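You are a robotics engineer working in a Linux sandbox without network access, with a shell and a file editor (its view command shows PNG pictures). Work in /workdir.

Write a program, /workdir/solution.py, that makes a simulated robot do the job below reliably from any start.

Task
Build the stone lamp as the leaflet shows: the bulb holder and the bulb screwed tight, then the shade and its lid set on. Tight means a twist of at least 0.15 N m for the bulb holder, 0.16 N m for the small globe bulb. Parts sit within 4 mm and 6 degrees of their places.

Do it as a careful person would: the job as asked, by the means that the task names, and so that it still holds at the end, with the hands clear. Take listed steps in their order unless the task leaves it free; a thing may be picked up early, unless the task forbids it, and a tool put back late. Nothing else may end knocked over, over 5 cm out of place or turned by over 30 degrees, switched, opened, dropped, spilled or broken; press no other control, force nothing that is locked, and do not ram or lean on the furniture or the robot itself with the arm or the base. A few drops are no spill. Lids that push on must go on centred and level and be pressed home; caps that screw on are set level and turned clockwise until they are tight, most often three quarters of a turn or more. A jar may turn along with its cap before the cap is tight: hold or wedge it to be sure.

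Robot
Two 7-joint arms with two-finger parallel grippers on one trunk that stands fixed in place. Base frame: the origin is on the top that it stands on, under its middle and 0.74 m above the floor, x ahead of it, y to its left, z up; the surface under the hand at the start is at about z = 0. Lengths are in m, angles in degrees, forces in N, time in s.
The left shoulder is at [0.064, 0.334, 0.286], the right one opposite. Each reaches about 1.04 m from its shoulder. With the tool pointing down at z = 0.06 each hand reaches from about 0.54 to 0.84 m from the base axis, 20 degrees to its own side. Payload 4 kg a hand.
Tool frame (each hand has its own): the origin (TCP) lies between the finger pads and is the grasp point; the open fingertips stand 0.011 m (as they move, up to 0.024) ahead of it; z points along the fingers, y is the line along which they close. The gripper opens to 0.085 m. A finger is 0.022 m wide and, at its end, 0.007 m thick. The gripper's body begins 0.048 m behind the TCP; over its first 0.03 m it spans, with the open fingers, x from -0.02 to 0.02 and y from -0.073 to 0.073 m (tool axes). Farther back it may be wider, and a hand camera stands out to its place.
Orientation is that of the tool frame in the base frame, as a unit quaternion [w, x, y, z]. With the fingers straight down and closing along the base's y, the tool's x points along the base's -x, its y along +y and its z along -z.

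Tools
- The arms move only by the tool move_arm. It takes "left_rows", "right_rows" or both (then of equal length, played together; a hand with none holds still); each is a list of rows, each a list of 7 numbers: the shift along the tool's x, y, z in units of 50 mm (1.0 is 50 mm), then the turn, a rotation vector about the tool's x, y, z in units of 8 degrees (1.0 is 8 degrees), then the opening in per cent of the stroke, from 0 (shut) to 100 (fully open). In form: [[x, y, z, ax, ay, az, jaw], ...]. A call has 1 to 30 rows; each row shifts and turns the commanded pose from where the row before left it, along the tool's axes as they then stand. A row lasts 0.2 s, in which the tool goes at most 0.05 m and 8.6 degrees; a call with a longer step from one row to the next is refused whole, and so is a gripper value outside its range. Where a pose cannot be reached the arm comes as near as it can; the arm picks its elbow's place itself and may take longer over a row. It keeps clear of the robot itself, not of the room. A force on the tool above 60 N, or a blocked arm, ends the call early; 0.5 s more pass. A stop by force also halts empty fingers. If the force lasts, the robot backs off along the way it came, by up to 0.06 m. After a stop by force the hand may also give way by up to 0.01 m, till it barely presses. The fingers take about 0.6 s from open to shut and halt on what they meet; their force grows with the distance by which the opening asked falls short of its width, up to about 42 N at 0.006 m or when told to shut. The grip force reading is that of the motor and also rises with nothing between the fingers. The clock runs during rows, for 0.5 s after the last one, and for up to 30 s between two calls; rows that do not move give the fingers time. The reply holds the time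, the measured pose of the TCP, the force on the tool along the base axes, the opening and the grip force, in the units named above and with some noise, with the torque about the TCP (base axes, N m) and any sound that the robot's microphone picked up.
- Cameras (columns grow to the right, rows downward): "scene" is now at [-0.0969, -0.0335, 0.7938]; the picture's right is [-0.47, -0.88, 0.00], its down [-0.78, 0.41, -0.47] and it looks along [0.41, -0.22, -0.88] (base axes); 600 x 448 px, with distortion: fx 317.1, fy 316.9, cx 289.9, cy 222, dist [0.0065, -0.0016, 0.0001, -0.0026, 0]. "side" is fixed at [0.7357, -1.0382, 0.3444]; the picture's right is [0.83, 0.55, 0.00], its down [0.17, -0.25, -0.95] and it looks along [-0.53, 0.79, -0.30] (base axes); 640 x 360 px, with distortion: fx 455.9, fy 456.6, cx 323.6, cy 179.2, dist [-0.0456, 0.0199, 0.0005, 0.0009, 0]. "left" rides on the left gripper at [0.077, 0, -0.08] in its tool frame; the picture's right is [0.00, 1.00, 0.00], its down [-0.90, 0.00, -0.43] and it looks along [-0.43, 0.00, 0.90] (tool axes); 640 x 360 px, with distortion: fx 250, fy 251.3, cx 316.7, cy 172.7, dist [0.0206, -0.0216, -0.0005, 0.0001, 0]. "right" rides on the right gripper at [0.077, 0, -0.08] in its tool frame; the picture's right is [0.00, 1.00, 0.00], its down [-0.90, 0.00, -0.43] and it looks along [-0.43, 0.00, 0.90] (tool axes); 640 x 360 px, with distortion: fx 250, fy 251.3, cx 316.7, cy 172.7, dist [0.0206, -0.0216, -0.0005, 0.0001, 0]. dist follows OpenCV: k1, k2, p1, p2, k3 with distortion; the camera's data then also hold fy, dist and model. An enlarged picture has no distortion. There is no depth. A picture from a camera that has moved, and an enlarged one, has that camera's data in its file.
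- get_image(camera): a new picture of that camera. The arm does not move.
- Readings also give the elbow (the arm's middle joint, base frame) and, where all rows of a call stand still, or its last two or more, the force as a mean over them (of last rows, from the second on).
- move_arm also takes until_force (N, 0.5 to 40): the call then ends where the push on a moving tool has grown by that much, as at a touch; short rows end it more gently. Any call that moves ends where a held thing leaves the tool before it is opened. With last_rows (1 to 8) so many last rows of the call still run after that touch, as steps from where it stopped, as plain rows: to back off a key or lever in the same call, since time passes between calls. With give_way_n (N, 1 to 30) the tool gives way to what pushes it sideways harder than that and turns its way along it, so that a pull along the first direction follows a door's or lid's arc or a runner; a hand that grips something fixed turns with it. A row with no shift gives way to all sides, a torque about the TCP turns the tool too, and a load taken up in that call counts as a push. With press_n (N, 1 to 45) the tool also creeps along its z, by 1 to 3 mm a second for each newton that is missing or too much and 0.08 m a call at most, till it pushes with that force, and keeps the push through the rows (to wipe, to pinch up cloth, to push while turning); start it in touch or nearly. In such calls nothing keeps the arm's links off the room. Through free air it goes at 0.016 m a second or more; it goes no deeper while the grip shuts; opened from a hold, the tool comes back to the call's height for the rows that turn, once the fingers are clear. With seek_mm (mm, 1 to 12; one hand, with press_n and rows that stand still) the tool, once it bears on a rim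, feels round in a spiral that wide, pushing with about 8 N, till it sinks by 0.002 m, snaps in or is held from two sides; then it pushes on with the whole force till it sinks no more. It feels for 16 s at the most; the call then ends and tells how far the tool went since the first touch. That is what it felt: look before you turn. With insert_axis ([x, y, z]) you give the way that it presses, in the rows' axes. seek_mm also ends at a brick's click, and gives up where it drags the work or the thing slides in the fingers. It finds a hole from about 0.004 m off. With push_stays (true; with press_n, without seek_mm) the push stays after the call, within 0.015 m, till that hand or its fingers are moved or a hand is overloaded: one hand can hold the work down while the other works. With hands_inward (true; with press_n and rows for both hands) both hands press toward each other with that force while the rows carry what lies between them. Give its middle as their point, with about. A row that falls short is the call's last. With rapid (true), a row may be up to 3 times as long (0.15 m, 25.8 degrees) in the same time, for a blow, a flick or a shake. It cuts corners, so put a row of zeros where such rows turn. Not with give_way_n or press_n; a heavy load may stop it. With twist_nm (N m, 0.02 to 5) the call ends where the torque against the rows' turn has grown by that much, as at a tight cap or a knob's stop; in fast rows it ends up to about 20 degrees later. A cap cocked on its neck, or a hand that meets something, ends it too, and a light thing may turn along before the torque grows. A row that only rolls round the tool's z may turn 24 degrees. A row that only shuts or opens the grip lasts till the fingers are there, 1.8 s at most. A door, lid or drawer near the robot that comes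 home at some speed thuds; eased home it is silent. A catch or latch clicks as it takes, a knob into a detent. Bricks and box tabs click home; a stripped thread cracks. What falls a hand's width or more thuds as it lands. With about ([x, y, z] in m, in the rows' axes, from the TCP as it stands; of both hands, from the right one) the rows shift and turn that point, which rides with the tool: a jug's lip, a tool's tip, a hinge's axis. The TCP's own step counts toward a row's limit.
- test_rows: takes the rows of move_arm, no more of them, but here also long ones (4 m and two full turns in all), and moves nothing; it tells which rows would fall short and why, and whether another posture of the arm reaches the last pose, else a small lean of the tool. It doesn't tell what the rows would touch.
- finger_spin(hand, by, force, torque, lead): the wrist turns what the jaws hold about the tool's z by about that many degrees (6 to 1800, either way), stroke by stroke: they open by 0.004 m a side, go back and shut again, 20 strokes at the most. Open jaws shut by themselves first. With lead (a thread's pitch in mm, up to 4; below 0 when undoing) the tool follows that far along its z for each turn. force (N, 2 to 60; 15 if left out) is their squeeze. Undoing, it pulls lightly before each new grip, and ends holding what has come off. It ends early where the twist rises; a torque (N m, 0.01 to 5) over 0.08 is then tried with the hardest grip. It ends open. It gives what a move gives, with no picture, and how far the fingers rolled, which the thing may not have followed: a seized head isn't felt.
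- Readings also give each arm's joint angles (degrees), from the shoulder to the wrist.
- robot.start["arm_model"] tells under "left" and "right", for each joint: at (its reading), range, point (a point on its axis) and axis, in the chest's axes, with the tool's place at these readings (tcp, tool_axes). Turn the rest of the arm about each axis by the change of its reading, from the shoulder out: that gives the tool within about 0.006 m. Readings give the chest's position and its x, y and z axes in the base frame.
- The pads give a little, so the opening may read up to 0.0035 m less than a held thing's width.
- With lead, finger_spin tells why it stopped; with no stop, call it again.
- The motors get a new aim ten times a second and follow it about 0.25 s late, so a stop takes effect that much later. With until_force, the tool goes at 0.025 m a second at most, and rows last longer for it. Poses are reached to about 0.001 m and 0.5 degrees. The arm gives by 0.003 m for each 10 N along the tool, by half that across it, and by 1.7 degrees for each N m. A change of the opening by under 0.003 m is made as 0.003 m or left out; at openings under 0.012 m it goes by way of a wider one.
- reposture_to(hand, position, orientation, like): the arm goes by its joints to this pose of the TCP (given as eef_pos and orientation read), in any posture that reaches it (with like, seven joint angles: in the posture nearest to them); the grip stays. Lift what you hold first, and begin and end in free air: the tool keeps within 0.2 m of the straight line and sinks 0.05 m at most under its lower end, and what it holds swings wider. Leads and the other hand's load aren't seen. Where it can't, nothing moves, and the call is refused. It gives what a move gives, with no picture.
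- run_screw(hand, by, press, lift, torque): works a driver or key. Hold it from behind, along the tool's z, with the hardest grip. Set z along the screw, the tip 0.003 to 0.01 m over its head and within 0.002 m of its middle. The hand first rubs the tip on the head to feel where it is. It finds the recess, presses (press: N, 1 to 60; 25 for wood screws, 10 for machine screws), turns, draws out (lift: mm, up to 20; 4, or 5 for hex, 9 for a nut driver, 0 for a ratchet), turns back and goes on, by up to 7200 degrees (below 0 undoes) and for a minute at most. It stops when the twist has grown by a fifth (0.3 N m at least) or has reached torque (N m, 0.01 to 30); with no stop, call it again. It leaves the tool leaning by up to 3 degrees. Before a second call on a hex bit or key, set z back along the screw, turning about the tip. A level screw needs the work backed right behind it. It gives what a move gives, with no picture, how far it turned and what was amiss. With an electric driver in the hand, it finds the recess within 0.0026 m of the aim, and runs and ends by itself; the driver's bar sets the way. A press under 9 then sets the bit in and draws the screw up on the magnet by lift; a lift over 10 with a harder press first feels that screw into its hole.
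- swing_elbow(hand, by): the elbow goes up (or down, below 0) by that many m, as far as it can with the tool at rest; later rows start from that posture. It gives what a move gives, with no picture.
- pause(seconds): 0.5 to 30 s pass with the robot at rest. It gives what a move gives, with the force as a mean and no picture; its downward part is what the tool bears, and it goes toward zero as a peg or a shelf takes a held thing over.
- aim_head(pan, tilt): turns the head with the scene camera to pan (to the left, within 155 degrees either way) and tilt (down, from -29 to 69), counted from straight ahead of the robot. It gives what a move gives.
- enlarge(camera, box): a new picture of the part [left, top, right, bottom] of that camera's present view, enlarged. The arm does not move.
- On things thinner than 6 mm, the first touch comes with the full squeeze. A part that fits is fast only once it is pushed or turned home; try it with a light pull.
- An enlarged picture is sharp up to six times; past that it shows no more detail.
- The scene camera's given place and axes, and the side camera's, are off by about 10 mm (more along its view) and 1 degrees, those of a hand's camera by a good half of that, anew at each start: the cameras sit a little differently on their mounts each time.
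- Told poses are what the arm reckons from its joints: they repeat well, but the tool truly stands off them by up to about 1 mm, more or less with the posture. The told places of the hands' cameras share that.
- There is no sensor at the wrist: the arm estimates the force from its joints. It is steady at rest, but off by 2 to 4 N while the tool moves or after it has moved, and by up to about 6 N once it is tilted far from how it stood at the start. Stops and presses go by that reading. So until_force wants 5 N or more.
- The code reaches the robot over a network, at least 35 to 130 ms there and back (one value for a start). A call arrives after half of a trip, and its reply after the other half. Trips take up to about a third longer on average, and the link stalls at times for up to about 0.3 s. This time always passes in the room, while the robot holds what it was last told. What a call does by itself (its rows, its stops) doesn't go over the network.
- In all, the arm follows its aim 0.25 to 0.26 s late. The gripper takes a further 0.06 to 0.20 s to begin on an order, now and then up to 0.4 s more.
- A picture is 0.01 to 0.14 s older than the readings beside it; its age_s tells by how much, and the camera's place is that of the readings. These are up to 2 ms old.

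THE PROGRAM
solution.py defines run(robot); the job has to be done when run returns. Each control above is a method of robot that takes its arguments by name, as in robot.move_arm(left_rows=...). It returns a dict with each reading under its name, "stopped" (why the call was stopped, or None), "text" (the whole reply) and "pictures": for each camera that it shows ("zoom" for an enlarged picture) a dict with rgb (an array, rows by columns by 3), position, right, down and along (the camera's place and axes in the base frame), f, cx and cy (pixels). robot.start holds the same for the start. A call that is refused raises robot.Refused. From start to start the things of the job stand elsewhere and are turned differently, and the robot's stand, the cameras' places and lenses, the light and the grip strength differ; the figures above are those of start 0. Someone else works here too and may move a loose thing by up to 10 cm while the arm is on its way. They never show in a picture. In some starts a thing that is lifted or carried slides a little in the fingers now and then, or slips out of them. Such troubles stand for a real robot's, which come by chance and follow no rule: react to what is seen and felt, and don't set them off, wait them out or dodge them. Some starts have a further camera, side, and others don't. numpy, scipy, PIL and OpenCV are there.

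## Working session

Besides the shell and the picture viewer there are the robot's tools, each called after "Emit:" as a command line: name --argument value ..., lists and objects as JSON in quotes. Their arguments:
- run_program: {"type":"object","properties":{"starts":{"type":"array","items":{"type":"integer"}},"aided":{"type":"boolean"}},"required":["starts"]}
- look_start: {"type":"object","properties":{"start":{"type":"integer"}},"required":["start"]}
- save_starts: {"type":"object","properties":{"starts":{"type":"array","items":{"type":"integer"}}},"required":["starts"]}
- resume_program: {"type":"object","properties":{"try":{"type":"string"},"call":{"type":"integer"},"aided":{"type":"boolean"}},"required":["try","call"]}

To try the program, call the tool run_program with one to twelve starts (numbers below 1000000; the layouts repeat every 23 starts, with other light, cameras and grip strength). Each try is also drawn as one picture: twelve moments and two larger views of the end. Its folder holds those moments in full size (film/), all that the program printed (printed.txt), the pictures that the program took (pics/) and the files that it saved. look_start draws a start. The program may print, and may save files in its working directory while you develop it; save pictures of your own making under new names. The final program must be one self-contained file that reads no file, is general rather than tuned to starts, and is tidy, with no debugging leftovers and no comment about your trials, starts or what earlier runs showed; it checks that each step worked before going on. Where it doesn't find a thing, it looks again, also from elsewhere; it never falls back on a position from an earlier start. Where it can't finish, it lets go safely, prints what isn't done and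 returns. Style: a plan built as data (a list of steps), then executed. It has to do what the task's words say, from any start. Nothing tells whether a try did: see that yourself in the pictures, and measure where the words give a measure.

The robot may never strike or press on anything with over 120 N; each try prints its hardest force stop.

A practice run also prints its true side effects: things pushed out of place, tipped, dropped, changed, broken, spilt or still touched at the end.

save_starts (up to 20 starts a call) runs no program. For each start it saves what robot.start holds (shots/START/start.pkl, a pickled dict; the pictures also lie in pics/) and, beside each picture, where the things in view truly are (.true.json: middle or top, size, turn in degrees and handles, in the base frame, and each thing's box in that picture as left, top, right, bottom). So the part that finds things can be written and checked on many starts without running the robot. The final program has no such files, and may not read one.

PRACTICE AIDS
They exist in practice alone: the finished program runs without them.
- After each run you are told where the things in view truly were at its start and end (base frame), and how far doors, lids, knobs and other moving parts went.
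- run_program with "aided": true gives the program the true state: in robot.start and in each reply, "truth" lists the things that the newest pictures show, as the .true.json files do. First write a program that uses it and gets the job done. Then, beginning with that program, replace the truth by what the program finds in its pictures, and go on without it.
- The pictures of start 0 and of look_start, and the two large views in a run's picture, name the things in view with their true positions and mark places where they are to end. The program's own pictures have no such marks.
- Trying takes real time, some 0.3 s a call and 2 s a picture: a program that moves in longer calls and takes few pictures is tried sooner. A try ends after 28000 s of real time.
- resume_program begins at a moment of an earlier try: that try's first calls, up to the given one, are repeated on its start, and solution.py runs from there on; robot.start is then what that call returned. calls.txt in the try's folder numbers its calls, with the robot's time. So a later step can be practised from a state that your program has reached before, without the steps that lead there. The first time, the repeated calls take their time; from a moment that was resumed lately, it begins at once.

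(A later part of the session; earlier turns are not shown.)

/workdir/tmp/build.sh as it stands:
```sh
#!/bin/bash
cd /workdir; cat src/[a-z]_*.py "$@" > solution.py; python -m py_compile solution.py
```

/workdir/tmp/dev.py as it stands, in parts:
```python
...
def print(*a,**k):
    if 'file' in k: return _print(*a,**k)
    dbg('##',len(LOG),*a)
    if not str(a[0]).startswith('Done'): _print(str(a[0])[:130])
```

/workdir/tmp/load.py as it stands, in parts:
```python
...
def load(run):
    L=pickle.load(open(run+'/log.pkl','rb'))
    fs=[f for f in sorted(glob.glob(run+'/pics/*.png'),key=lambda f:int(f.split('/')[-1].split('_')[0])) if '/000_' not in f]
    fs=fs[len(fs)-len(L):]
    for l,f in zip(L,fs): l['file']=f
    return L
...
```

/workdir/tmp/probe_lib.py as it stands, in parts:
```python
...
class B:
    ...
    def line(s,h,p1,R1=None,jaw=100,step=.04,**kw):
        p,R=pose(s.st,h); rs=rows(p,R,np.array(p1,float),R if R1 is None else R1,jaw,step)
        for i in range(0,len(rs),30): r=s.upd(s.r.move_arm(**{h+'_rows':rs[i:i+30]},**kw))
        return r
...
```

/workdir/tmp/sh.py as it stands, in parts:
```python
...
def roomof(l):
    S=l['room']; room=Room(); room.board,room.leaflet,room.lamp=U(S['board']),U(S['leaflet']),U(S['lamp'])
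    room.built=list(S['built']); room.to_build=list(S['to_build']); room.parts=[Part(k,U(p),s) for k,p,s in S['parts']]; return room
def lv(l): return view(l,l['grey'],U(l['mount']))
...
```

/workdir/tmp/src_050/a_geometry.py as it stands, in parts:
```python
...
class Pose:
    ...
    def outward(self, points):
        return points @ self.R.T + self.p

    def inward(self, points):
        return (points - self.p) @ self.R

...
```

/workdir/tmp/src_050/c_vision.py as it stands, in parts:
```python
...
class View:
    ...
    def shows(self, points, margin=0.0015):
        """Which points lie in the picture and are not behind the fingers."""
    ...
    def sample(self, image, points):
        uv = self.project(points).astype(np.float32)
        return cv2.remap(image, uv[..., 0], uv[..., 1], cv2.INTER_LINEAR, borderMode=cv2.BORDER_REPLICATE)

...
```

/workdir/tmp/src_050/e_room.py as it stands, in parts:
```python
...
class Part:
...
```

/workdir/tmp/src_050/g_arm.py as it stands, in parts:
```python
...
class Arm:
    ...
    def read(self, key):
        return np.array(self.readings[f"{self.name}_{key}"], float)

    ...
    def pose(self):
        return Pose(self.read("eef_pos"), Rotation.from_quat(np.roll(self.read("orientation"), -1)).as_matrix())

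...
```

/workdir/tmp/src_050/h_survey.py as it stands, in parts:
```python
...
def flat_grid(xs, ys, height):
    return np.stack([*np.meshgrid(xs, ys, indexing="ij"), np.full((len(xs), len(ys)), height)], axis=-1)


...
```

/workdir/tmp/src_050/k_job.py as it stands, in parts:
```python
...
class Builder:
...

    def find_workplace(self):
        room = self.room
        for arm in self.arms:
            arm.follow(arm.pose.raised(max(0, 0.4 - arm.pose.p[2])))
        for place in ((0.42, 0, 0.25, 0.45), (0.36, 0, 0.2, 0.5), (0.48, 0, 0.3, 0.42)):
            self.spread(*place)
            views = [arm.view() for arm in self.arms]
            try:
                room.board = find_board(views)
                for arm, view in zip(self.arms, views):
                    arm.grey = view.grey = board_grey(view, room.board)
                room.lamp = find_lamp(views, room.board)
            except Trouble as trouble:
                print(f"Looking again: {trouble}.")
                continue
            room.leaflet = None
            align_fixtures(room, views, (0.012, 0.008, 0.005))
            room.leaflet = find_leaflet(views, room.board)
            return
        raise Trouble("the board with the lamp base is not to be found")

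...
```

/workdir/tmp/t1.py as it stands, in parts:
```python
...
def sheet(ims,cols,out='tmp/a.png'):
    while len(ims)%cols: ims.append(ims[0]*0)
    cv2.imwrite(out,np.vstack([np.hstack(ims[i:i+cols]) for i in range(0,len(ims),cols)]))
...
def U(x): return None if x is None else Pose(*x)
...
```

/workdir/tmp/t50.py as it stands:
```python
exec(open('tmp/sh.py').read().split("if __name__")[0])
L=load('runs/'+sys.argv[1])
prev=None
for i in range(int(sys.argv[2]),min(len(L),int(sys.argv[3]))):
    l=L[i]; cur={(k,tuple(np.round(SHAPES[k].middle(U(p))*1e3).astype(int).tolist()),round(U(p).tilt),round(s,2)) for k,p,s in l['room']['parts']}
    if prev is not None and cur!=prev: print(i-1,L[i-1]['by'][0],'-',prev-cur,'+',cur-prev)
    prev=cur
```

View /workdir/runs/050_start92/film.png

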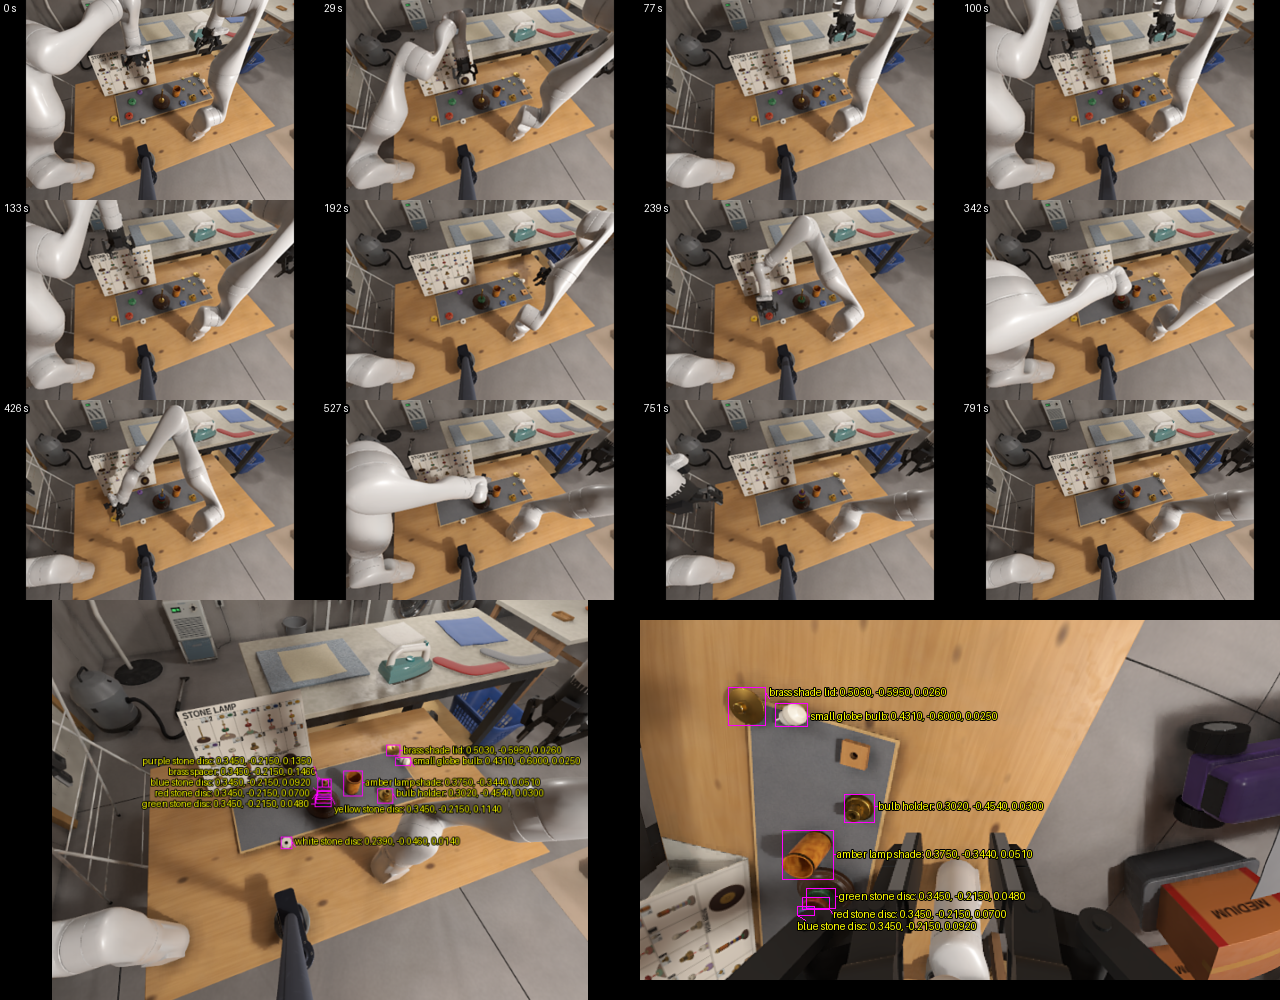

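```bash
cd /workdir; tmp/build.sh tmp/dev.py; python - <<'E'
import json,glob,numpy as np
for f in sorted(glob.glob('runs/050_start92/pics/3[3-7]*_zoom.json')):
    j=json.load(open(f)); print(f[-13:],np.round(j['position'],3),np.round(j['along'],2), j.get('camera'))
E
grep -n . runs/050_start99/printed.txt | head -20; wc -l runs/050_start99/calls.txt
```

```text
330_zoom.json [ 0.464 -0.083  0.197] [ 0.12  0.   -0.99] None
341_zoom.json [ 0.324 -0.202  0.328] [ 0.1  -0.06 -0.99] None
342_zoom.json [ 0.324 -0.202  0.328] [ 0.1  -0.06 -0.99] None
352_zoom.json [ 0.469 -0.181  0.303] [-0.69 -0.18 -0.7 ] None
355_zoom.json [ 0.44  -0.605  0.178] [-0.11  0.42 -0.9 ] None
356_zoom.json [ 0.44  -0.605  0.178] [-0.11  0.42 -0.9 ] None
366_zoom.json [ 0.388 -0.226  0.298] [-0.41  0.11 -0.9 ] None
367_zoom.json [ 0.389 -0.226  0.298] [-0.41  0.11 -0.9 ] None
376_zoom.json [ 0.408 -0.326  0.315] [-0.36  0.62 -0.7 ] None
379_zoom.json [0.668 0.418 0.108] [-0.84  0.08 -0.53] None
1:Done: put the green stone on.
2:Done: put the spacer on.
3:Done: put the red stone on.
4:Trying again to put the spacer on: the spacer slipped out of the left hand.
5:Trying again to put the spacer on: it is not on the lamp.
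6:Done: put the spacer on.
7:Trying again to put the blue stone on: the blue stone slipped out of the left hand.
8:Done: put the blue stone on.
9:Done: put the spacer on.
10:Done: put the yellow stone on.
11:Done: put the spacer on.
12:Trying again to put the purple stone on: the purple stone was hemmed in and had to be slid out first.
13:Done: put the purple stone on.
14:Trying again to put the spacer on: no hand can get at the spacer.
15:Stopped: the spacer is nowhere to be seen. Not done: put the spacer on; put the white stone on; put the holder on; screw the holder tight; put the bulb on; screw the bulb tight; put the shade on; put the lid on.
445 runs/050_start99/calls.txt
```

Emit:
run_program --starts '[92,99]'

```text
start 92: the program ran to its end; ended at 797 s after 392 calls; force stops 0; side effects: none; picture: runs/051_start92/film.png
truly, at the start (base frame, m): green stone disc middle [0.409, -0.009, 0.019], turned -180.0 degrees; brass spacer middle [0.458, -0.504, 0.017], turned -87.0 degrees; red stone disc middle [0.304, 0.035, 0.019], turned -160.0 degrees; brass spacer middle [0.417, -0.529, 0.017], turned 83.0 degrees; blue stone disc middle [0.28, -0.363, 0.019], turned -167.0 degrees; brass spacer middle [0.501, -0.466, 0.017], turned -122.0 degrees; yellow stone disc middle [0.322, 0.14, 0.007], turned -10.0 degrees; brass spacer middle [0.398, -0.421, 0.017], turned 121.0 degrees; purple stone disc middle [0.475, -0.084, 0.019], turned -130.0 degrees; brass spacer middle [0.358, -0.632, 0.005], turned 119.0 degrees; white stone disc middle [0.239, -0.046, 0.014], turned 131.0 degrees; amber lamp shade middle [0.375, -0.344, 0.051], turned 177.0 degrees; brass shade lid middle [0.503, -0.595, 0.026], turned -30.0 degrees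; bulb holder middle [0.302, -0.454, 0.03], turned 170.0 degrees; small globe bulb middle [0.431, -0.6, 0.025], turned -3.0 degrees; lamp leaflet middle [0.627, -0.03, 0.133], turned -90.0 degrees
truly, at the end (base frame, m): green stone disc middle [0.346, -0.214, 0.048], turned -180.0 degrees; brass spacer middle [0.345, -0.214, 0.146], turned -43.0 degrees; red stone disc middle [0.346, -0.215, 0.07], turned 155.0 degrees; brass spacer middle [0.345, -0.215, 0.125], turned 143.0 degrees; blue stone disc middle [0.346, -0.215, 0.092], turned -151.0 degrees; brass spacer middle [0.345, -0.215, 0.103], turned -79.0 degrees; yellow stone disc middle [0.346, -0.214, 0.114], turned -9.0 degrees; brass spacer middle [0.345, -0.214, 0.081], turned 152.0 degrees; purple stone disc middle [0.346, -0.215, 0.135], turned -159.0 degrees; brass spacer middle [0.345, -0.215, 0.059], turned 148.0 degrees; white stone disc middle [0.239, -0.046, 0.014], turned 131.0 degrees; amber lamp shade middle [0.375, -0.344, 0.051], turned 177.0 degrees; brass shade lid middle [0.503, -0.595, 0.026], turned -30.0 degrees; bulb holder middle [0.302, -0.454, 0.03], turned 170.0 degrees; small globe bulb middle [0.431, -0.6, 0.025], turned -3.0 degrees
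Trying again to put the white stone on: there is no clear way for the left hand.
Trying again to put the white stone on: there is no clear way for the left hand.
Trying again to put the white stone on: there is no clear way for the left hand.
Trying again to put the white stone on: there is no clear way for the left hand.
Trying again to put the white stone on: there is no clear way for the left hand.
Trying again to put the white stone on: there is no clear way for the left hand.
Trying again to put the white stone on: there is no clear way for the left hand.
Trying again to put the white stone on: there is no clear way for the left hand.
Trying again to put the white stone on: there is no clear way for the left hand.
Trying again to put the white stone on: there is no clear way for the left hand.
Stopped: it did not work in several attempts. Not done: put the white stone on; put the holder on; screw the holder tight; put the
cpu 285 t 796.5 pics 138 calls 254 built 10

start 99: the program ran to its end; ended at 1175 s after 654 calls; force stops 0; side effects: none; picture: runs/051_start99/film.png
truly, at the start (base frame, m): green stone disc middle [0.145, 0.079, 0.017], turned -8.0 degrees; brass spacer middle [0.281, -0.407, 0.017], turned -17.0 degrees; red stone disc middle [0.369, 0.092, 0.019], turned -100.0 degrees; brass spacer middle [0.313, -0.367, 0.017], turned 106.0 degrees; blue stone disc middle [0.285, 0.13, 0.013], turned -36.0 degrees; brass spacer middle [0.386, -0.494, 0.017], turned -56.0 degrees; yellow stone disc middle [0.371, -0.176, 0.019], turned 169.0 degrees; brass spacer middle [0.294, -0.328, 0.017], turned 179.0 degrees; purple stone disc middle [0.176, -0.329, 0.019], turned -77.0 degrees; brass spacer middle [0.228,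 -0.376, 0.017], turned 108.0 degrees; white stone disc middle [0.198, -0.077, 0.019], turned -155.0 degrees; amber lamp shade middle [0.378, -0.64, 0.039], turned -153.0 degrees; brass shade lid middle [0.292, -0.478, 0.026], turned -90.0 degrees; bulb holder middle [0.205, -0.451, 0.03], turned 22.0 degrees; small globe bulb middle [0.375, -0.371, 0.025], turned -103.0 degrees; lamp leaflet middle [0.527, -0.03, 0.133], turned -90.0 degrees
truly, at the end (base frame, m): green stone disc middle [0.245, -0.215, 0.047], turned 51.0 degrees; brass spacer middle [0.245, -0.215, 0.102], turned -21.0 degrees; red stone disc middle [0.245, -0.215, 0.069], turned 79.0 degrees; brass spacer middle [0.245, -0.215, 0.124], turned 93.0 degrees; blue stone disc middle [0.246, -0.215, 0.091], turned 66.0 degrees; brass spacer middle [0.245, -0.214, 0.058], turned -11.0 degrees; yellow stone disc middle [0.246, -0.215, 0.113], turned -179.0 degrees; brass spacer middle [0.245, -0.214, 0.146], turned 175.0 degrees; purple stone disc middle [0.246, -0.215, 0.135], turned -84.0 degrees; brass spacer middle [0.246, -0.215, 0.08], turned 137.0 degrees; white stone disc middle [0.246, -0.215, 0.157], turned -131.0 degrees; amber lamp shade middle [0.245, -0.214, 0.205], turned -63.0 degrees; brass shade lid middle [0.246, -0.214, 0.256], turned -15.0 degrees; bulb holder middle [0.245, -0.215, 0.181], turned -15.0 degrees; small globe bulb middle [0.245, -0.215, 0.213], turned -88.0 degrees
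Trying again to put the blue stone on: the blue stone slipped out of the left hand.
cpu 126 t 1174.7 pics 156 calls 498 built 15
```

```bash
cd /workdir; tail -32 runs/051_start92/dbg.txt | cut -c1-200; cat tmp/t1.py tmp/load.py; cat tmp/t53.py
```

```text
   release z 97.7 F [-0.5 -0.5 -0.4]
   inspect pic 100 seated ['m0.44 off0.1 dz0.0 tilt0.2']
## 101 Done: put the yellow stone on.
7 spacer right pic 102 at [417.0, -528.7, 16.5] tilt 0 score 0.51 lean 0.0 slant 0 cost 0.85 space 15.9 slack 15 
   grip pic 103  open 21.6 moved [-1.5, 0.4, 0.7] lean 0.5 
   lamp pic 104 moved [0.3, -0.5] score 0.42 
   release z 108.9 F [0.  2.  0.7]
   inspect pic 105 seated ['m0.39 off0.9 dz-0.5 tilt3.3']
## 106 Done: put the spacer on.
8 purple stone left pic 107 at [475.9, -83.1, 18.5] tilt 0 score 0.6 lean 32.0 slant 32 cost 0.63 space 46.1 slack 18 
   grip pic 108  open 41.6 moved [-0.2, -0.7, -0.1] lean 33.7 
   lamp pic 109 moved [1.4, 0.9] score 0.45 
   release z 118.9 F [-1.3 -1.6  0.6]
   inspect pic 110 seated ['m0.53 off0.8 dz-0.5 tilt0.6']
## 111 Done: put the purple stone on.
9 spacer right pic 112 at [457.9, -504.1, 16.5] tilt 0 score 0.5 lean 0.0 slant 0 cost 0.85 space 49.0 slack 20 
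   grip pic 113  open 22.0 moved [-0.5, -0.5, 1.1] lean 0.6 
   lamp pic 114 moved [-1.2, -1.0] score 0.52 
   release z 132.5 F [-1.6  2.3  1.1]
   inspect pic 115 seated ['m0.36 off0.6 dz0.3 tilt0.2']
## 116 Done: put the spacer on.
## 128 Trying again to put the white stone on: there is no clear way for the left hand.
## 129 Trying again to put the white stone on: there is no clear way for the left hand.
## 130 Trying again to put the white stone on: there is no clear way for the left hand.
## 131 Trying again to put the white stone on: there is no clear way for the left hand.
## 132 Trying again to put the white stone on: there is no clear way for the left hand.
## 133 Trying again to put the white stone on: there is no clear way for the left hand.
## 134 Trying again to put the white stone on: there is no clear way for the left hand.
## 135 Trying again to put the white stone on: there is no clear way for the left hand.
## 136 Trying again to put the white stone on: there is no clear way for the left hand.
## 137 Trying again to put the white stone on: there is no clear way for the left hand.
## 138 Stopped: it did not work in several attempts. Not done: put the white stone on; put the holder on; screw the holder tight; put the bulb on; screw the bulb tight; put the shade on; put the lid o
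import sys,time; sys.path.insert(0,'tmp')
from load import load,img
for f in ('a_geometry','b_shapes','c_vision','d_hand','e_room','f_find','g_arm','h_survey','i_scan','j_plan','k_job'): exec(open(f'src/{f}.py').read())
def things(l):
    T=l['truth']; return T['things'] if isinstance(T,dict) else T
def kind(n): return {'brass spacer':'spacer','bulb holder':'holder','small globe bulb':'bulb','amber lamp shade':'shade','brass shade lid':'lid','lamp base':'base'}.get(n,n.replace(' disc',''))
def toolpose(l):
    h=l['cam']; q=l['st'][h+'_orientation']; return Pose(np.array(l['st'][h+'_eef_pos']),Rotation.from_quat([*q[1:],q[0]]).as_matrix())
def view(l,grey,mount=None):
    p=dict(l['pic']); p['rgb']=img(l)[...,::-1]
    if l['cam']=='scene': return View(p,grey)
    return View(p,grey,mount,toolpose(l),l['st'][l['cam']+'_opening'])
def greyof(L,h):
    l=[l for l in L if l['tag']=='tile' and l['cam']==h]
    px=np.vstack([img(k)[::4,::4,::-1].reshape(-1,3) for k in l]).astype(float)
    lg=np.log(px+6); m=(np.abs(lg[:,0]-lg[:,2])<.2)&(px[:,1]>55)&(px[:,1]<150)
    return np.median(px[m],0)
def draw(v,shape,pose,im=None,col=None):
    im=np.clip(v.rgb[...,::-1]*1.2,0,255).astype('u1').copy() if im is None else im
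    P,A,O=shape.lines(pose.inward(v.camera.p),shape.radius/10); P=pose.outward(P); s=v.shows(P)
    for q,o in zip(v.project(P)[s],O[s]): cv2.circle(im,(int(round(q[0]*16)),int(round(q[1]*16))),20,col or ((0,255,0) if o else (255,0,255)),-1,cv2.LINE_AA,4)
    return im
def sheet(ims,cols,out='tmp/a.png'):
    while len(ims)%cols: ims.append(ims[0]*0)
    cv2.imwrite(out,np.vstack([np.hstack(ims[i:i+cols]) for i in range(0,len(ims),cols)]))
import pickle
def U(x): return None if x is None else Pose(*x)
def state(run,name='state.pkl'):
    S=pickle.load(open(f'{run}/{name}','rb')); room=Room(); room.board,room.leaflet,room.lamp=U(S['board']),U(S['leaflet']),U(S['lamp'])
    room.built=S['built']; room.parts=[Part(k,U(p),s) for k,p,s in S['parts']]
    arms=[Arm(None,S['readings'],room,n) for n in ('left','right')]; arms[0].other,arms[1].other=arms[::-1]
    for a in arms: a.mount=U(S['arms'][a.name]['mount']); a.grey=S['arms'][a.name]['grey']
    return room,{a.name:a for a in arms}
def av(l,arms): return view(l,arms[l['cam']].grey,arms[l['cam']].mount)
def sq(im,n): 
    s=n/max(im.shape[:2]); o=np.zeros((n,n,3),'u1'); r=cv2.resize(im,None,fx=s,fy=s,interpolation=cv2.INTER_AREA)[:n,:n]; o[:r.shape[0],:r.shape[1]]=r; return o
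def suggest(shape,obs,reach=.001,name=''):
    """obs: list of (pose, view, hidden). prints per-corner corrections"""
    n=len(shape.corners); A=[];B=[];W=[]
    for pose,v,hid in obs:
        P,X,o,w,*_=match(shape,pose,v,reach,shape.radius/14,hid)
        if not len(P): continue
        q=pose.inward(P); x=X@pose.R; r=np.hypot(q[:,0],q[:,1]); rz=np.column_stack([r,q[:,2]]); J=np.column_stack([(x[:,:2]*q[:,:2]).sum(1)/r,x[:,2]])
        t=np.clip(((rz[:,None]-shape.corners)*shape.sides).sum(2)/(shape.sides**2).sum(1),0,1)
        d=np.linalg.norm(rz[:,None]-shape.corners-t[...,None]*shape.sides,axis=2); i=d.argmin(1); t=t[np.arange(len(i)),i]
        a=np.zeros((len(i),n,2)); a[np.arange(len(i)),i]+=(1-t)[:,None]*J; a[np.arange(len(i)),(i+1)%n]+=t[:,None]*J
        A.append(a.reshape(len(i),-1));B.append(o);W.append(w)
    A,B,W=np.vstack(A),np.concatenate(B),np.concatenate(W)
    st=solve(A,B,W,reach,np.eye(2*n)*1.0,np.zeros(2*n)).reshape(n,2); cnt=np.linalg.norm(A.reshape(len(A),n,2),axis=2)
    print(name,' '.join(f"({c[0]*1e3:.1f}{s[0]*1e3:+.1f},{c[1]*1e3:.1f}{s[1]*1e3:+.1f})n{int(k.sum())}q{(k*W).sum()/max(k.sum(),1):.2f}" for c,s,k in zip(shape.corners,st,cnt.T) if k.sum()>20))
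RUNS=['runs/018_start4']+[f'runs/019_start{s}' for s in (0,2,3,6,8)]
import pickle,glob,cv2,numpy as np
from scipy.spatial.transform import Rotation as Rot
def load(run):
    L=pickle.load(open(run+'/log.pkl','rb'))
    fs=[f for f in sorted(glob.glob(run+'/pics/*.png'),key=lambda f:int(f.split('/')[-1].split('_')[0])) if '/000_' not in f]
    fs=fs[len(fs)-len(L):]
    for l,f in zip(L,fs): l['file']=f
    return L
def img(l): return cv2.imread(l['file'])
def proj(p,P):
    d=P-p['position']; z=d@p['along']; return np.stack([p['cx']+p['f']*(d@p['right'])/z,p['cy']+p['f']*(d@p['down'])/z],-1)
def rect(l,O,A,B,ar,br,res,grid=10):
    a=np.arange(ar[0],ar[1],res); b=np.arange(br[1],br[0],-res)
    P=np.array(O)+a[None,:,None]*1e-3*np.array(A)+b[:,None,None]*1e-3*np.array(B)
    uv=proj(l['pic'],P).astype('f4'); im=cv2.remap(img(l),uv[...,0],uv[...,1],cv2.INTER_CUBIC)
    im=(255*(im/255.)**.7).astype('u1'); ov=im.copy()
    for v in range(int(np.ceil(ar[0]/grid))*grid,int(ar[1]),grid):
        x=int(round((v-ar[0])/res)); cv2.line(ov,(x,0),(x,len(b)),(255,255,0) if v else (0,0,255),1); cv2.putText(im,str(v),(x+1,10),0,.33,(0,0,255),1); cv2.putText(ov,str(v),(x+1,10),0,.33,(0,0,255),1)
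    for v in range(int(np.ceil(br[0]/grid))*grid,int(br[1]),grid):
        y=int(round((br[1]-v)/res)); cv2.line(ov,(0,y),(len(a),y),(255,255,0) if v else (0,0,255),1); cv2.putText(im,str(v),(0,y-1),0,.33,(0,0,255),1);cv2.putText(ov,str(v),(0,y-1),0,.33,(0,0,255),1)
    return cv2.addWeighted(im,.7,ov,.3,0)
exec(open('tmp/t52.py').read().rsplit('if __name__',1)[0])
for run,k in CASES:
    S=pickle.load(open(f'tmp/stuck_{run}.pkl','rb')); l=S['l']; room=roomof(l); a=armof(l,room); part=Part(k,U(S['part']),.5)
    if k=='white stone': part=Part(k,Pose(np.array([.226,-.0425,.031]),upright_on(np.array([0,1.,0]))),.5)
    room.parts=room.apart_from(k,part.middle)+[part]; step=[s for s in PLAN if isinstance(s,Put)][len(room.built)]; arms=[a,a.other]
    t=time.time(); p=plan_pick(arms,part,step,[])
    print(run,k,len(useful_slides(arms,part)),p and (p.arm.name,p.slide is not None and (p.slide*1e3).round(),p.drawn,round(p.cost,2),round(180-p.tool.tilt),((p.tool.p-part.middle)*1e3).round()),round(time.time()-t))
```

```bash
cd /workdir; cat > tmp/t60.py <<'E'
exec(open('tmp/sh.py').read().rsplit('if __name__',1)[0])
L=load('runs/'+sys.argv[1])
for i in range(int(sys.argv[2]),int(sys.argv[3])):
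    l=L[i]; print(i,l['cam'],l['by'],np.round(l['st'][l['cam']+'_eef_pos'],3),[(k,(p[0]*1e3).round().tolist(),round(Pose(*p).tilt),round(s,2)) for k,p,s in l['room']['parts'] if sys.argv[4] in k])
E
python tmp/t60.py 051_start92 116 131 white; grep -n "survey" runs/051_start92/dbg.txt; python tmp/t50.py 051_start92 30 130 | grep -i whi
```

```text
116 left ['scan', 'aim', 'fetch'] [0.56  0.426 0.084] [('white stone', [528.0, 424.0, 19.0], 89, 0.33)]
117 left ['examine', 'scan', 'aim'] [0.56  0.426 0.084] []
118 left ['examine', 'scan', 'aim'] [0.56  0.426 0.084] []
119 left ['examine', 'scan', 'aim'] [0.56  0.426 0.084] []
120 left ['examine', 'scan', 'aim'] [0.56  0.426 0.084] []
121 right ['scan', 'aim', 'fetch'] [0.244 0.084 0.093] [('white stone', [254.0, 90.0, 5.0], 17, 0.35)]
122 right ['examine', 'scan', 'aim'] [0.244 0.084 0.093] []
123 right ['examine', 'scan', 'aim'] [0.244 0.084 0.093] []
124 right ['examine', 'scan', 'aim'] [0.244 0.084 0.093] []
125 right ['examine', 'scan', 'aim'] [0.244 0.084 0.093] []
126 left ['scan', 'search', 'choose'] [0.216 0.2   0.284] []
127 left ['examine', 'scan', 'search'] [0.216 0.2   0.284] []
128 left ['scan', 'put', 'run'] [0.216 0.199 0.305] [('white stone', [-56.0, -282.0, 13.0], 47, 0.26)]
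129 left ['scan', 'put', 'run'] [0.216 0.199 0.325] [('white stone', [-56.0, -282.0, 13.0], 47, 0.26)]
130 left ['scan', 'put', 'run'] [0.216 0.199 0.345] [('white stone', [-56.0, -282.0, 13.0], 47, 0.26)]
1:survey 62 missing [] sha64 yel52 hol63 whi33 gre66 red61 blu63 pur57 spa61 spa67 spa64 lid77 spa55 bul45 spa47
46 examine - set() + {('white stone', (240, -46, 13), 25, 0.56)}
48 examine - {('white stone', (240, -46, 13), 25, 0.56)} + {('white stone', (521, 424, 19), 89, 0.33)}
116 scan - {('white stone', (521, 424, 19), 89, 0.33)} + set()
120 examine - set() + {('white stone', (254, 88, 11), 17, 0.35)}
121 scan - {('white stone', (254, 88, 11), 17, 0.35)} + set()
127 examine - set() + {('white stone', (-60, -282, 17), 47, 0.26)}
```

```bash
cd /workdir; python tmp/sh.py 051_start92 4 46 47 48 120 122 123 124 127 && cp tmp/a.png tmp/b.png; python tmp/sh.py 051_start92 2 116 121 126 131; python - <<'E'
import cv2
for f in 'ab': print(cv2.imread(f'/workdir/tmp/{f}.png').shape)
E
```

```text
(536, 960, 3)
(536, 1920, 3)
```

View /workdir/tmp/b.png

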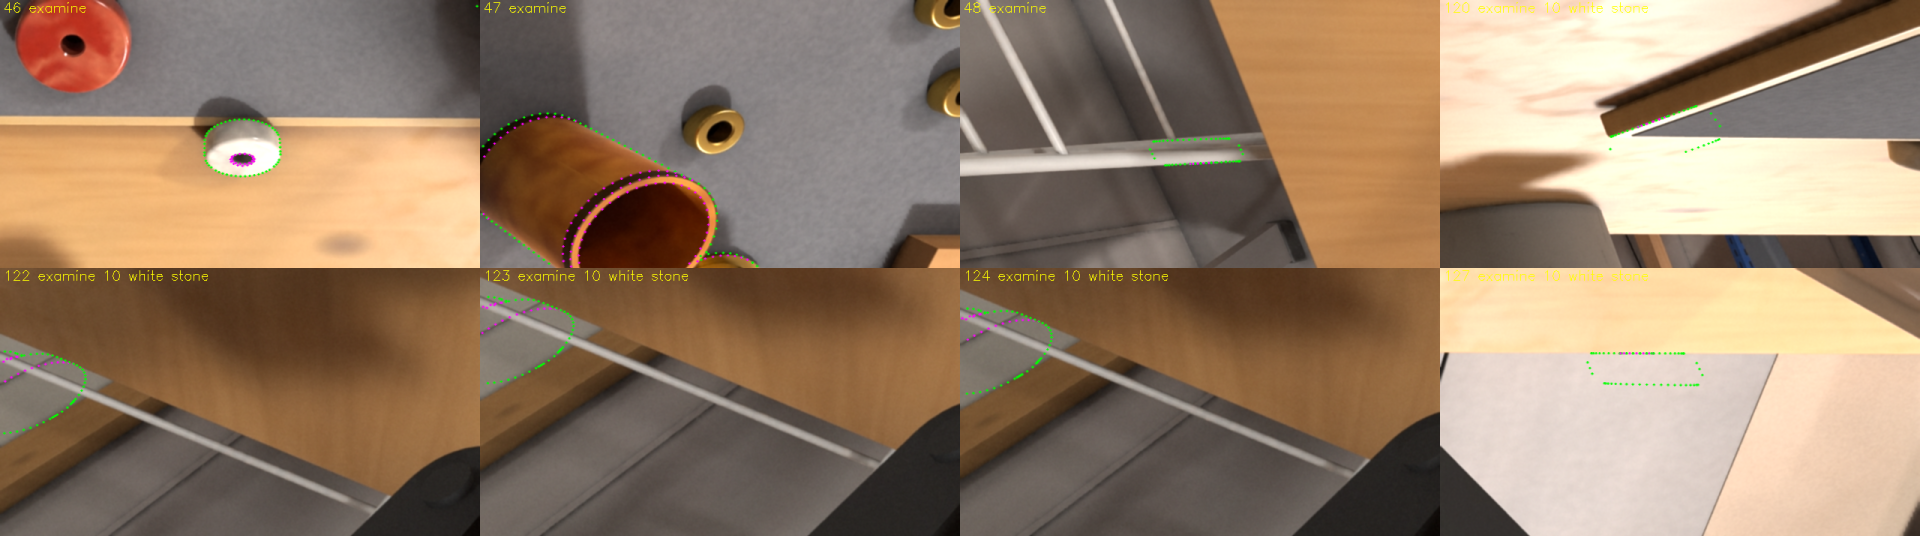

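View /workdir/tmp/a.png

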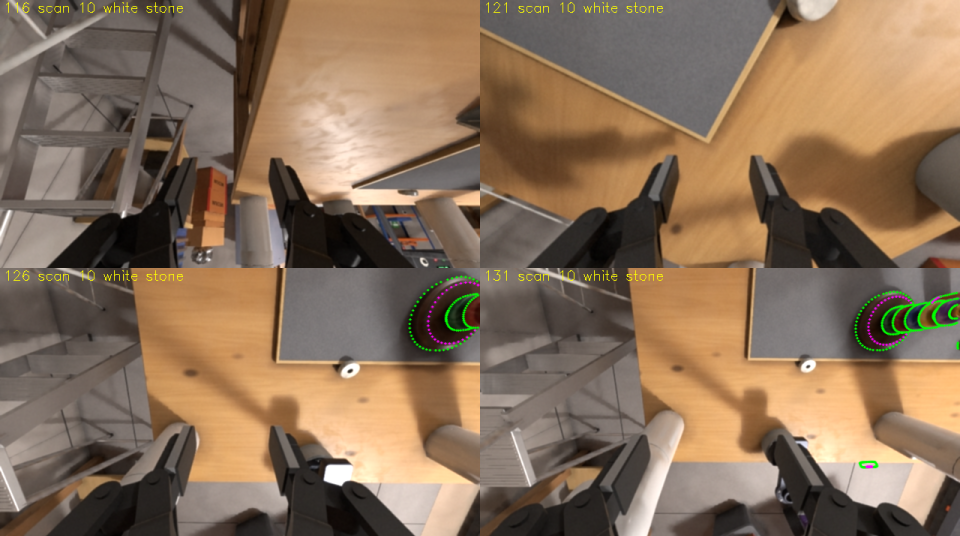

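```bash
cd /workdir; cat > tmp/t61.py <<'E'
exec(open('tmp/sh.py').read().rsplit('if __name__',1)[0])
import glob
ims=[]
for run in sys.argv[1:]:
    L=load('runs/'+run); room=roomof(L[-1])
    idx=[i for i,l in enumerate(L) if l['by'][0] in('find_workplace','survey')][-2:]
    g=room.board.outward(flat_grid(np.arange(.6,-.6,-.004),np.arange(.9,-.9,-.004),0))
    acc=0;n=0
    for i in idx:
        v=lv(L[i]); s=v.shows(g)[...,None]; acc=acc+s*v.sample(v.rgb,g); n=n+s
    im=(acc/np.maximum(n,1))[...,::-1].astype('u1').copy()
    for y in np.arange(-.8,.81,.2): cv2.line(im,(int((.9-y)/.004),0),(int((.9-y)/.004),300),(0,255,255),1)
    for x in np.arange(-.4,.41,.2): cv2.line(im,(0,int((.6-x)/.004)),(450,int((.6-x)/.004)),(0,255,255),1)
    cv2.putText(im,f"{run} {room.board.p[:2].round(2)}",(4,14),0,.45,(0,0,255),1); ims.append(im[:300,:450])
sheet(ims,3)
E
ls runs | grep -E "^03[678]" | tr '\n' ' '; python tmp/t61.py 051_start92 051_start99 $(ls runs | grep -E "^037" | head -7)
```

```text
036_start30 036_start33 036_start34 036_start35 036_start36 036_start37 036_start41 036_start43 036_start44 036_start45 037_start46 037_start47 037_start48 037_start49 037_start50 037_start51 037_start52 037_start54 037_start55 037_start60 037_start62 037_start68 038_start71 038_start76 038_start79 038_start80 038_start81 038_start82 038_start84 038_start86 038_start87 038_start88 038_start89 038_start90 
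```

View /workdir/tmp/a.png

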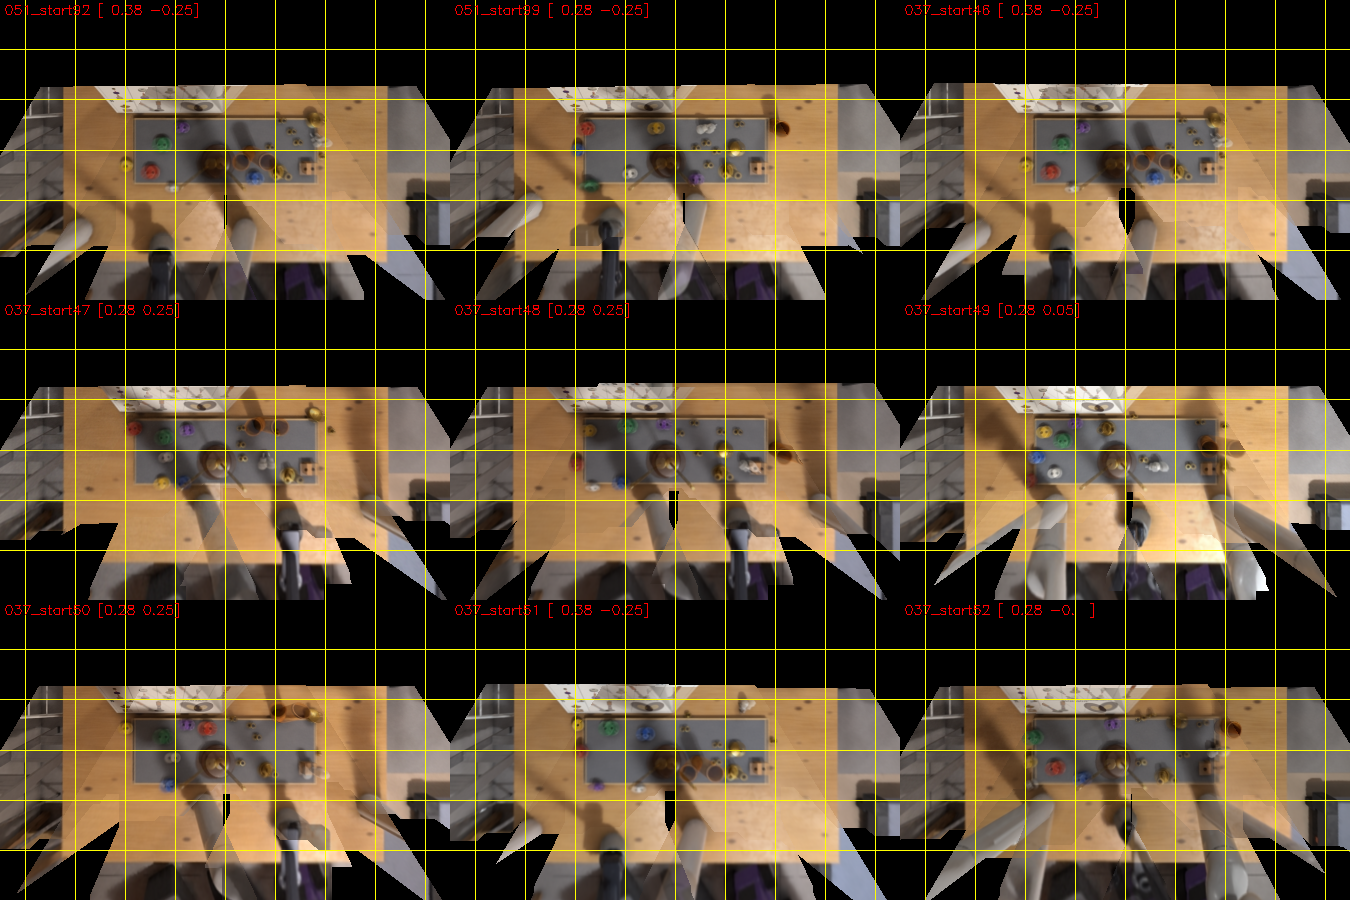

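```bash
cd /workdir; cat > tmp/t62.py <<'E'
exec(open('tmp/sh.py').read().rsplit('if __name__',1)[0])
import glob,re,collections
T=collections.defaultdict(list);F=[]
for run in sorted(glob.glob('runs/03[6789]_*')+glob.glob('runs/04[02]_*')+glob.glob('runs/051_*')):
    try: L=pickle.load(open(run+'/log.pkl','rb'))
    except Exception: continue
    picks=[(m[1],np.array(eval(m[2]))/1e3) for m in re.finditer(r'^\d+ (.*?) (?:left|right) .*?at (\[.*?\])',open(run+'/dbg.txt').read(),re.M)]
    built=len(L[-1]['room']['built'])
    for i in range(len(L)-1):
        old={(k,tuple(p[0])) for k,p,s in L[i]['room']['parts']}
        for k,p,s in L[i+1]['room']['parts']:
            if (k,tuple(p[0])) in old or L[i]['by'][0]!='examine': continue
            part=Part(k,U(p),s); cam=np.array(L[i]['pic']['position']); d=cam-part.middle
            ok=any(kk==k and np.linalg.norm(q-part.middle)<.02 for kk,q in picks)
            el=np.degrees(np.arcsin(d[2]/np.linalg.norm(d))); b=U(L[i]['room']['board']).inward(part.middle)
            if ok: T[k].append((s,el))
            elif built==15 or s<.4: F.append((run[5:],i,k,round(s,2),round(el),b[:2].round(2).tolist(),round(part.pose.tilt)))
for k,v in T.items(): v=np.array(v); print(k,len(v),np.percentile(v[:,0],[0,2,5,10,25,50]).round(2),np.percentile(v[:,1],[0,2,5,10]).round())
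for f in F:
    if f[3]<.45: print(*f)
print(len(F))
E
python tmp/t62.py
```

```text
holder 61 [0.   0.32 0.35 0.41 0.53 0.59] [32. 38. 39. 40.]
bulb 66 [0.21 0.21 0.27 0.3  0.34 0.37] [35. 38. 39. 42.]
lid 52 [0.21 0.26 0.31 0.36 0.5  0.57] [30. 30. 37. 39.]
green stone 63 [0.36 0.38 0.39 0.42 0.51 0.57] [53. 54. 54. 54.]
red stone 70 [0.   0.26 0.37 0.42 0.44 0.53] [17. 18. 18. 18.]
blue stone 68 [0.31 0.34 0.36 0.38 0.41 0.48] [43. 45. 49. 56.]
yellow stone 57 [0.26 0.42 0.44 0.45 0.48 0.51] [54. 54. 57. 59.]
purple stone 51 [0.39 0.39 0.44 0.49 0.51 0.57] [47. 47. 51. 54.]
white stone 58 [0.28 0.3  0.36 0.42 0.49 0.54] [34. 36. 46. 48.]
spacer 311 [0.21 0.29 0.36 0.39 0.44 0.49] [ 9. 22. 39. 40.]
shade 49 [0.23 0.35 0.37 0.41 0.53 0.59] [36. 36. 37. 41.]
036_start35 45 white stone 0.3 52 [-0.13, 0.05] 58
036_start36 48 white stone 0.33 53 [-0.13, 0.05] 57
036_start36 49 bulb 0.2 39 [0.12, -0.3] 82
036_start45 44 white stone 0.39 74 [0.08, 0.31] 0
036_start45 45 bulb 0.29 41 [0.12, -0.26] 50
037_start46 49 white stone 0.31 41 [-0.3, 0.02] 90
037_start46 115 bulb 0.21 24 [-0.4, 0.22] 85
037_start46 134 bulb 0.35 23 [0.05, -0.38] 58
037_start50 61 spacer 0.42 63 [-0.01, -0.37] 50
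037_start60 47 white stone 0.24 40 [-0.31, -0.0] 90
038_start80 49 yellow stone 0.43 73 [0.1, 0.32] 0
039_start0 88 spacer 0.33 62 [-0.1, -0.11] 0
039_start0 145 spacer 0.37 56 [0.1, 0.14] 89
039_start15 97 white stone 0.24 36 [0.17, 0.41] 81
039_start15 114 lid 0.37 70 [-0.06, -0.18] 0
039_start2 46 white stone 0.22 54 [-0.05, -0.01] 64
039_start2 79 spacer 0.4 76 [0.04, -0.03] 0
039_start2 105 spacer 0.4 67 [0.0, -0.15] 0
039_start6 46 white stone 0.21 53 [-0.08, 0.03] 64
039_start6 61 bulb 0.32 64 [0.0, -0.35] 75
039_start6 132 spacer 0.23 79 [0.05, 0.07] 14
040_start0 71 lid 0.3 50 [-0.06, 0.28] 179
040_start0 77 lid 0.31 64 [-0.07, 0.28] 179
040_start0 89 lid 0.31 57 [-0.07, 0.28] 179
040_start0 93 red stone 0.21 38 [0.22, -0.65] 81
040_start0 97 lid 0.36 45 [-0.07, 0.28] 178
040_start0 102 lid 0.33 65 [-0.07, 0.28] 179
040_start19 119 shade 0.37 18 [-0.46, 0.38] 0
040_start2 55 spacer 0.38 61 [0.07, -0.02] 0
040_start2 93 bulb 0.31 81 [0.05, 0.02] 106
040_start6 52 spacer 0.38 51 [-0.04, -0.06] 0
040_start6 56 spacer 0.39 40 [0.11, -0.3] 0
042_start1 204 lid 0.26 45 [-0.32, 0.25] 138
042_start1 208 lid 0.29 47 [-0.32, 0.25] 138
042_start10 201 lid 0.0 43 [0.09, 0.24] 60
042_start17 45 bulb 0.34 47 [-0.06, -0.12] 75
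042_start17 128 white stone 0.38 57 [0.16, 0.02] 89
042_start17 142 bulb 0.29 61 [0.17, 0.41] 105
042_start17 143 bulb 0.29 42 [-0.06, -0.12] 76
042_start17 171 bulb 0.22 61 [0.17, 0.41] 105
042_start17 172 bulb 0.31 42 [-0.06, -0.12] 75
042_start3 45 bulb 0.35 46 [-0.05, -0.12] 46
051_start92 48 white stone 0.33 44 [0.14, 0.67] 89
051_start92 120 white stone 0.35 11 [-0.13, 0.34] 17
051_start92 122 bulb 0.23 17 [0.2, 0.65] 85
051_start92 127 white stone 0.26 31 [-0.44, -0.03] 47
49
```

```bash
cd /workdir; python - <<'E'
import json,glob,numpy as np,cv2
fs=sorted(glob.glob('runs/050_start99/pics/*_zoom.png'),key=lambda f:int(f.split('/')[-1].split('_')[0]))
calls=[x.split() for x in open('runs/050_start99/calls.txt') if x.split()[-1]=='enlarge']
print(len(fs),len(calls))
ims=[]
for i in range(74,98):
    im=cv2.resize(cv2.imread(fs[i]),(400,225)); cv2.putText(im,f"{i} call {calls[i][0]} t{calls[i][1]}",(4,14),0,.5,(0,255,255),1); ims.append(im)
cv2.imwrite('tmp/a.png',np.vstack([np.hstack(ims[i:i+4]) for i in range(0,24,4)]))
E
```

```text
150 150
```

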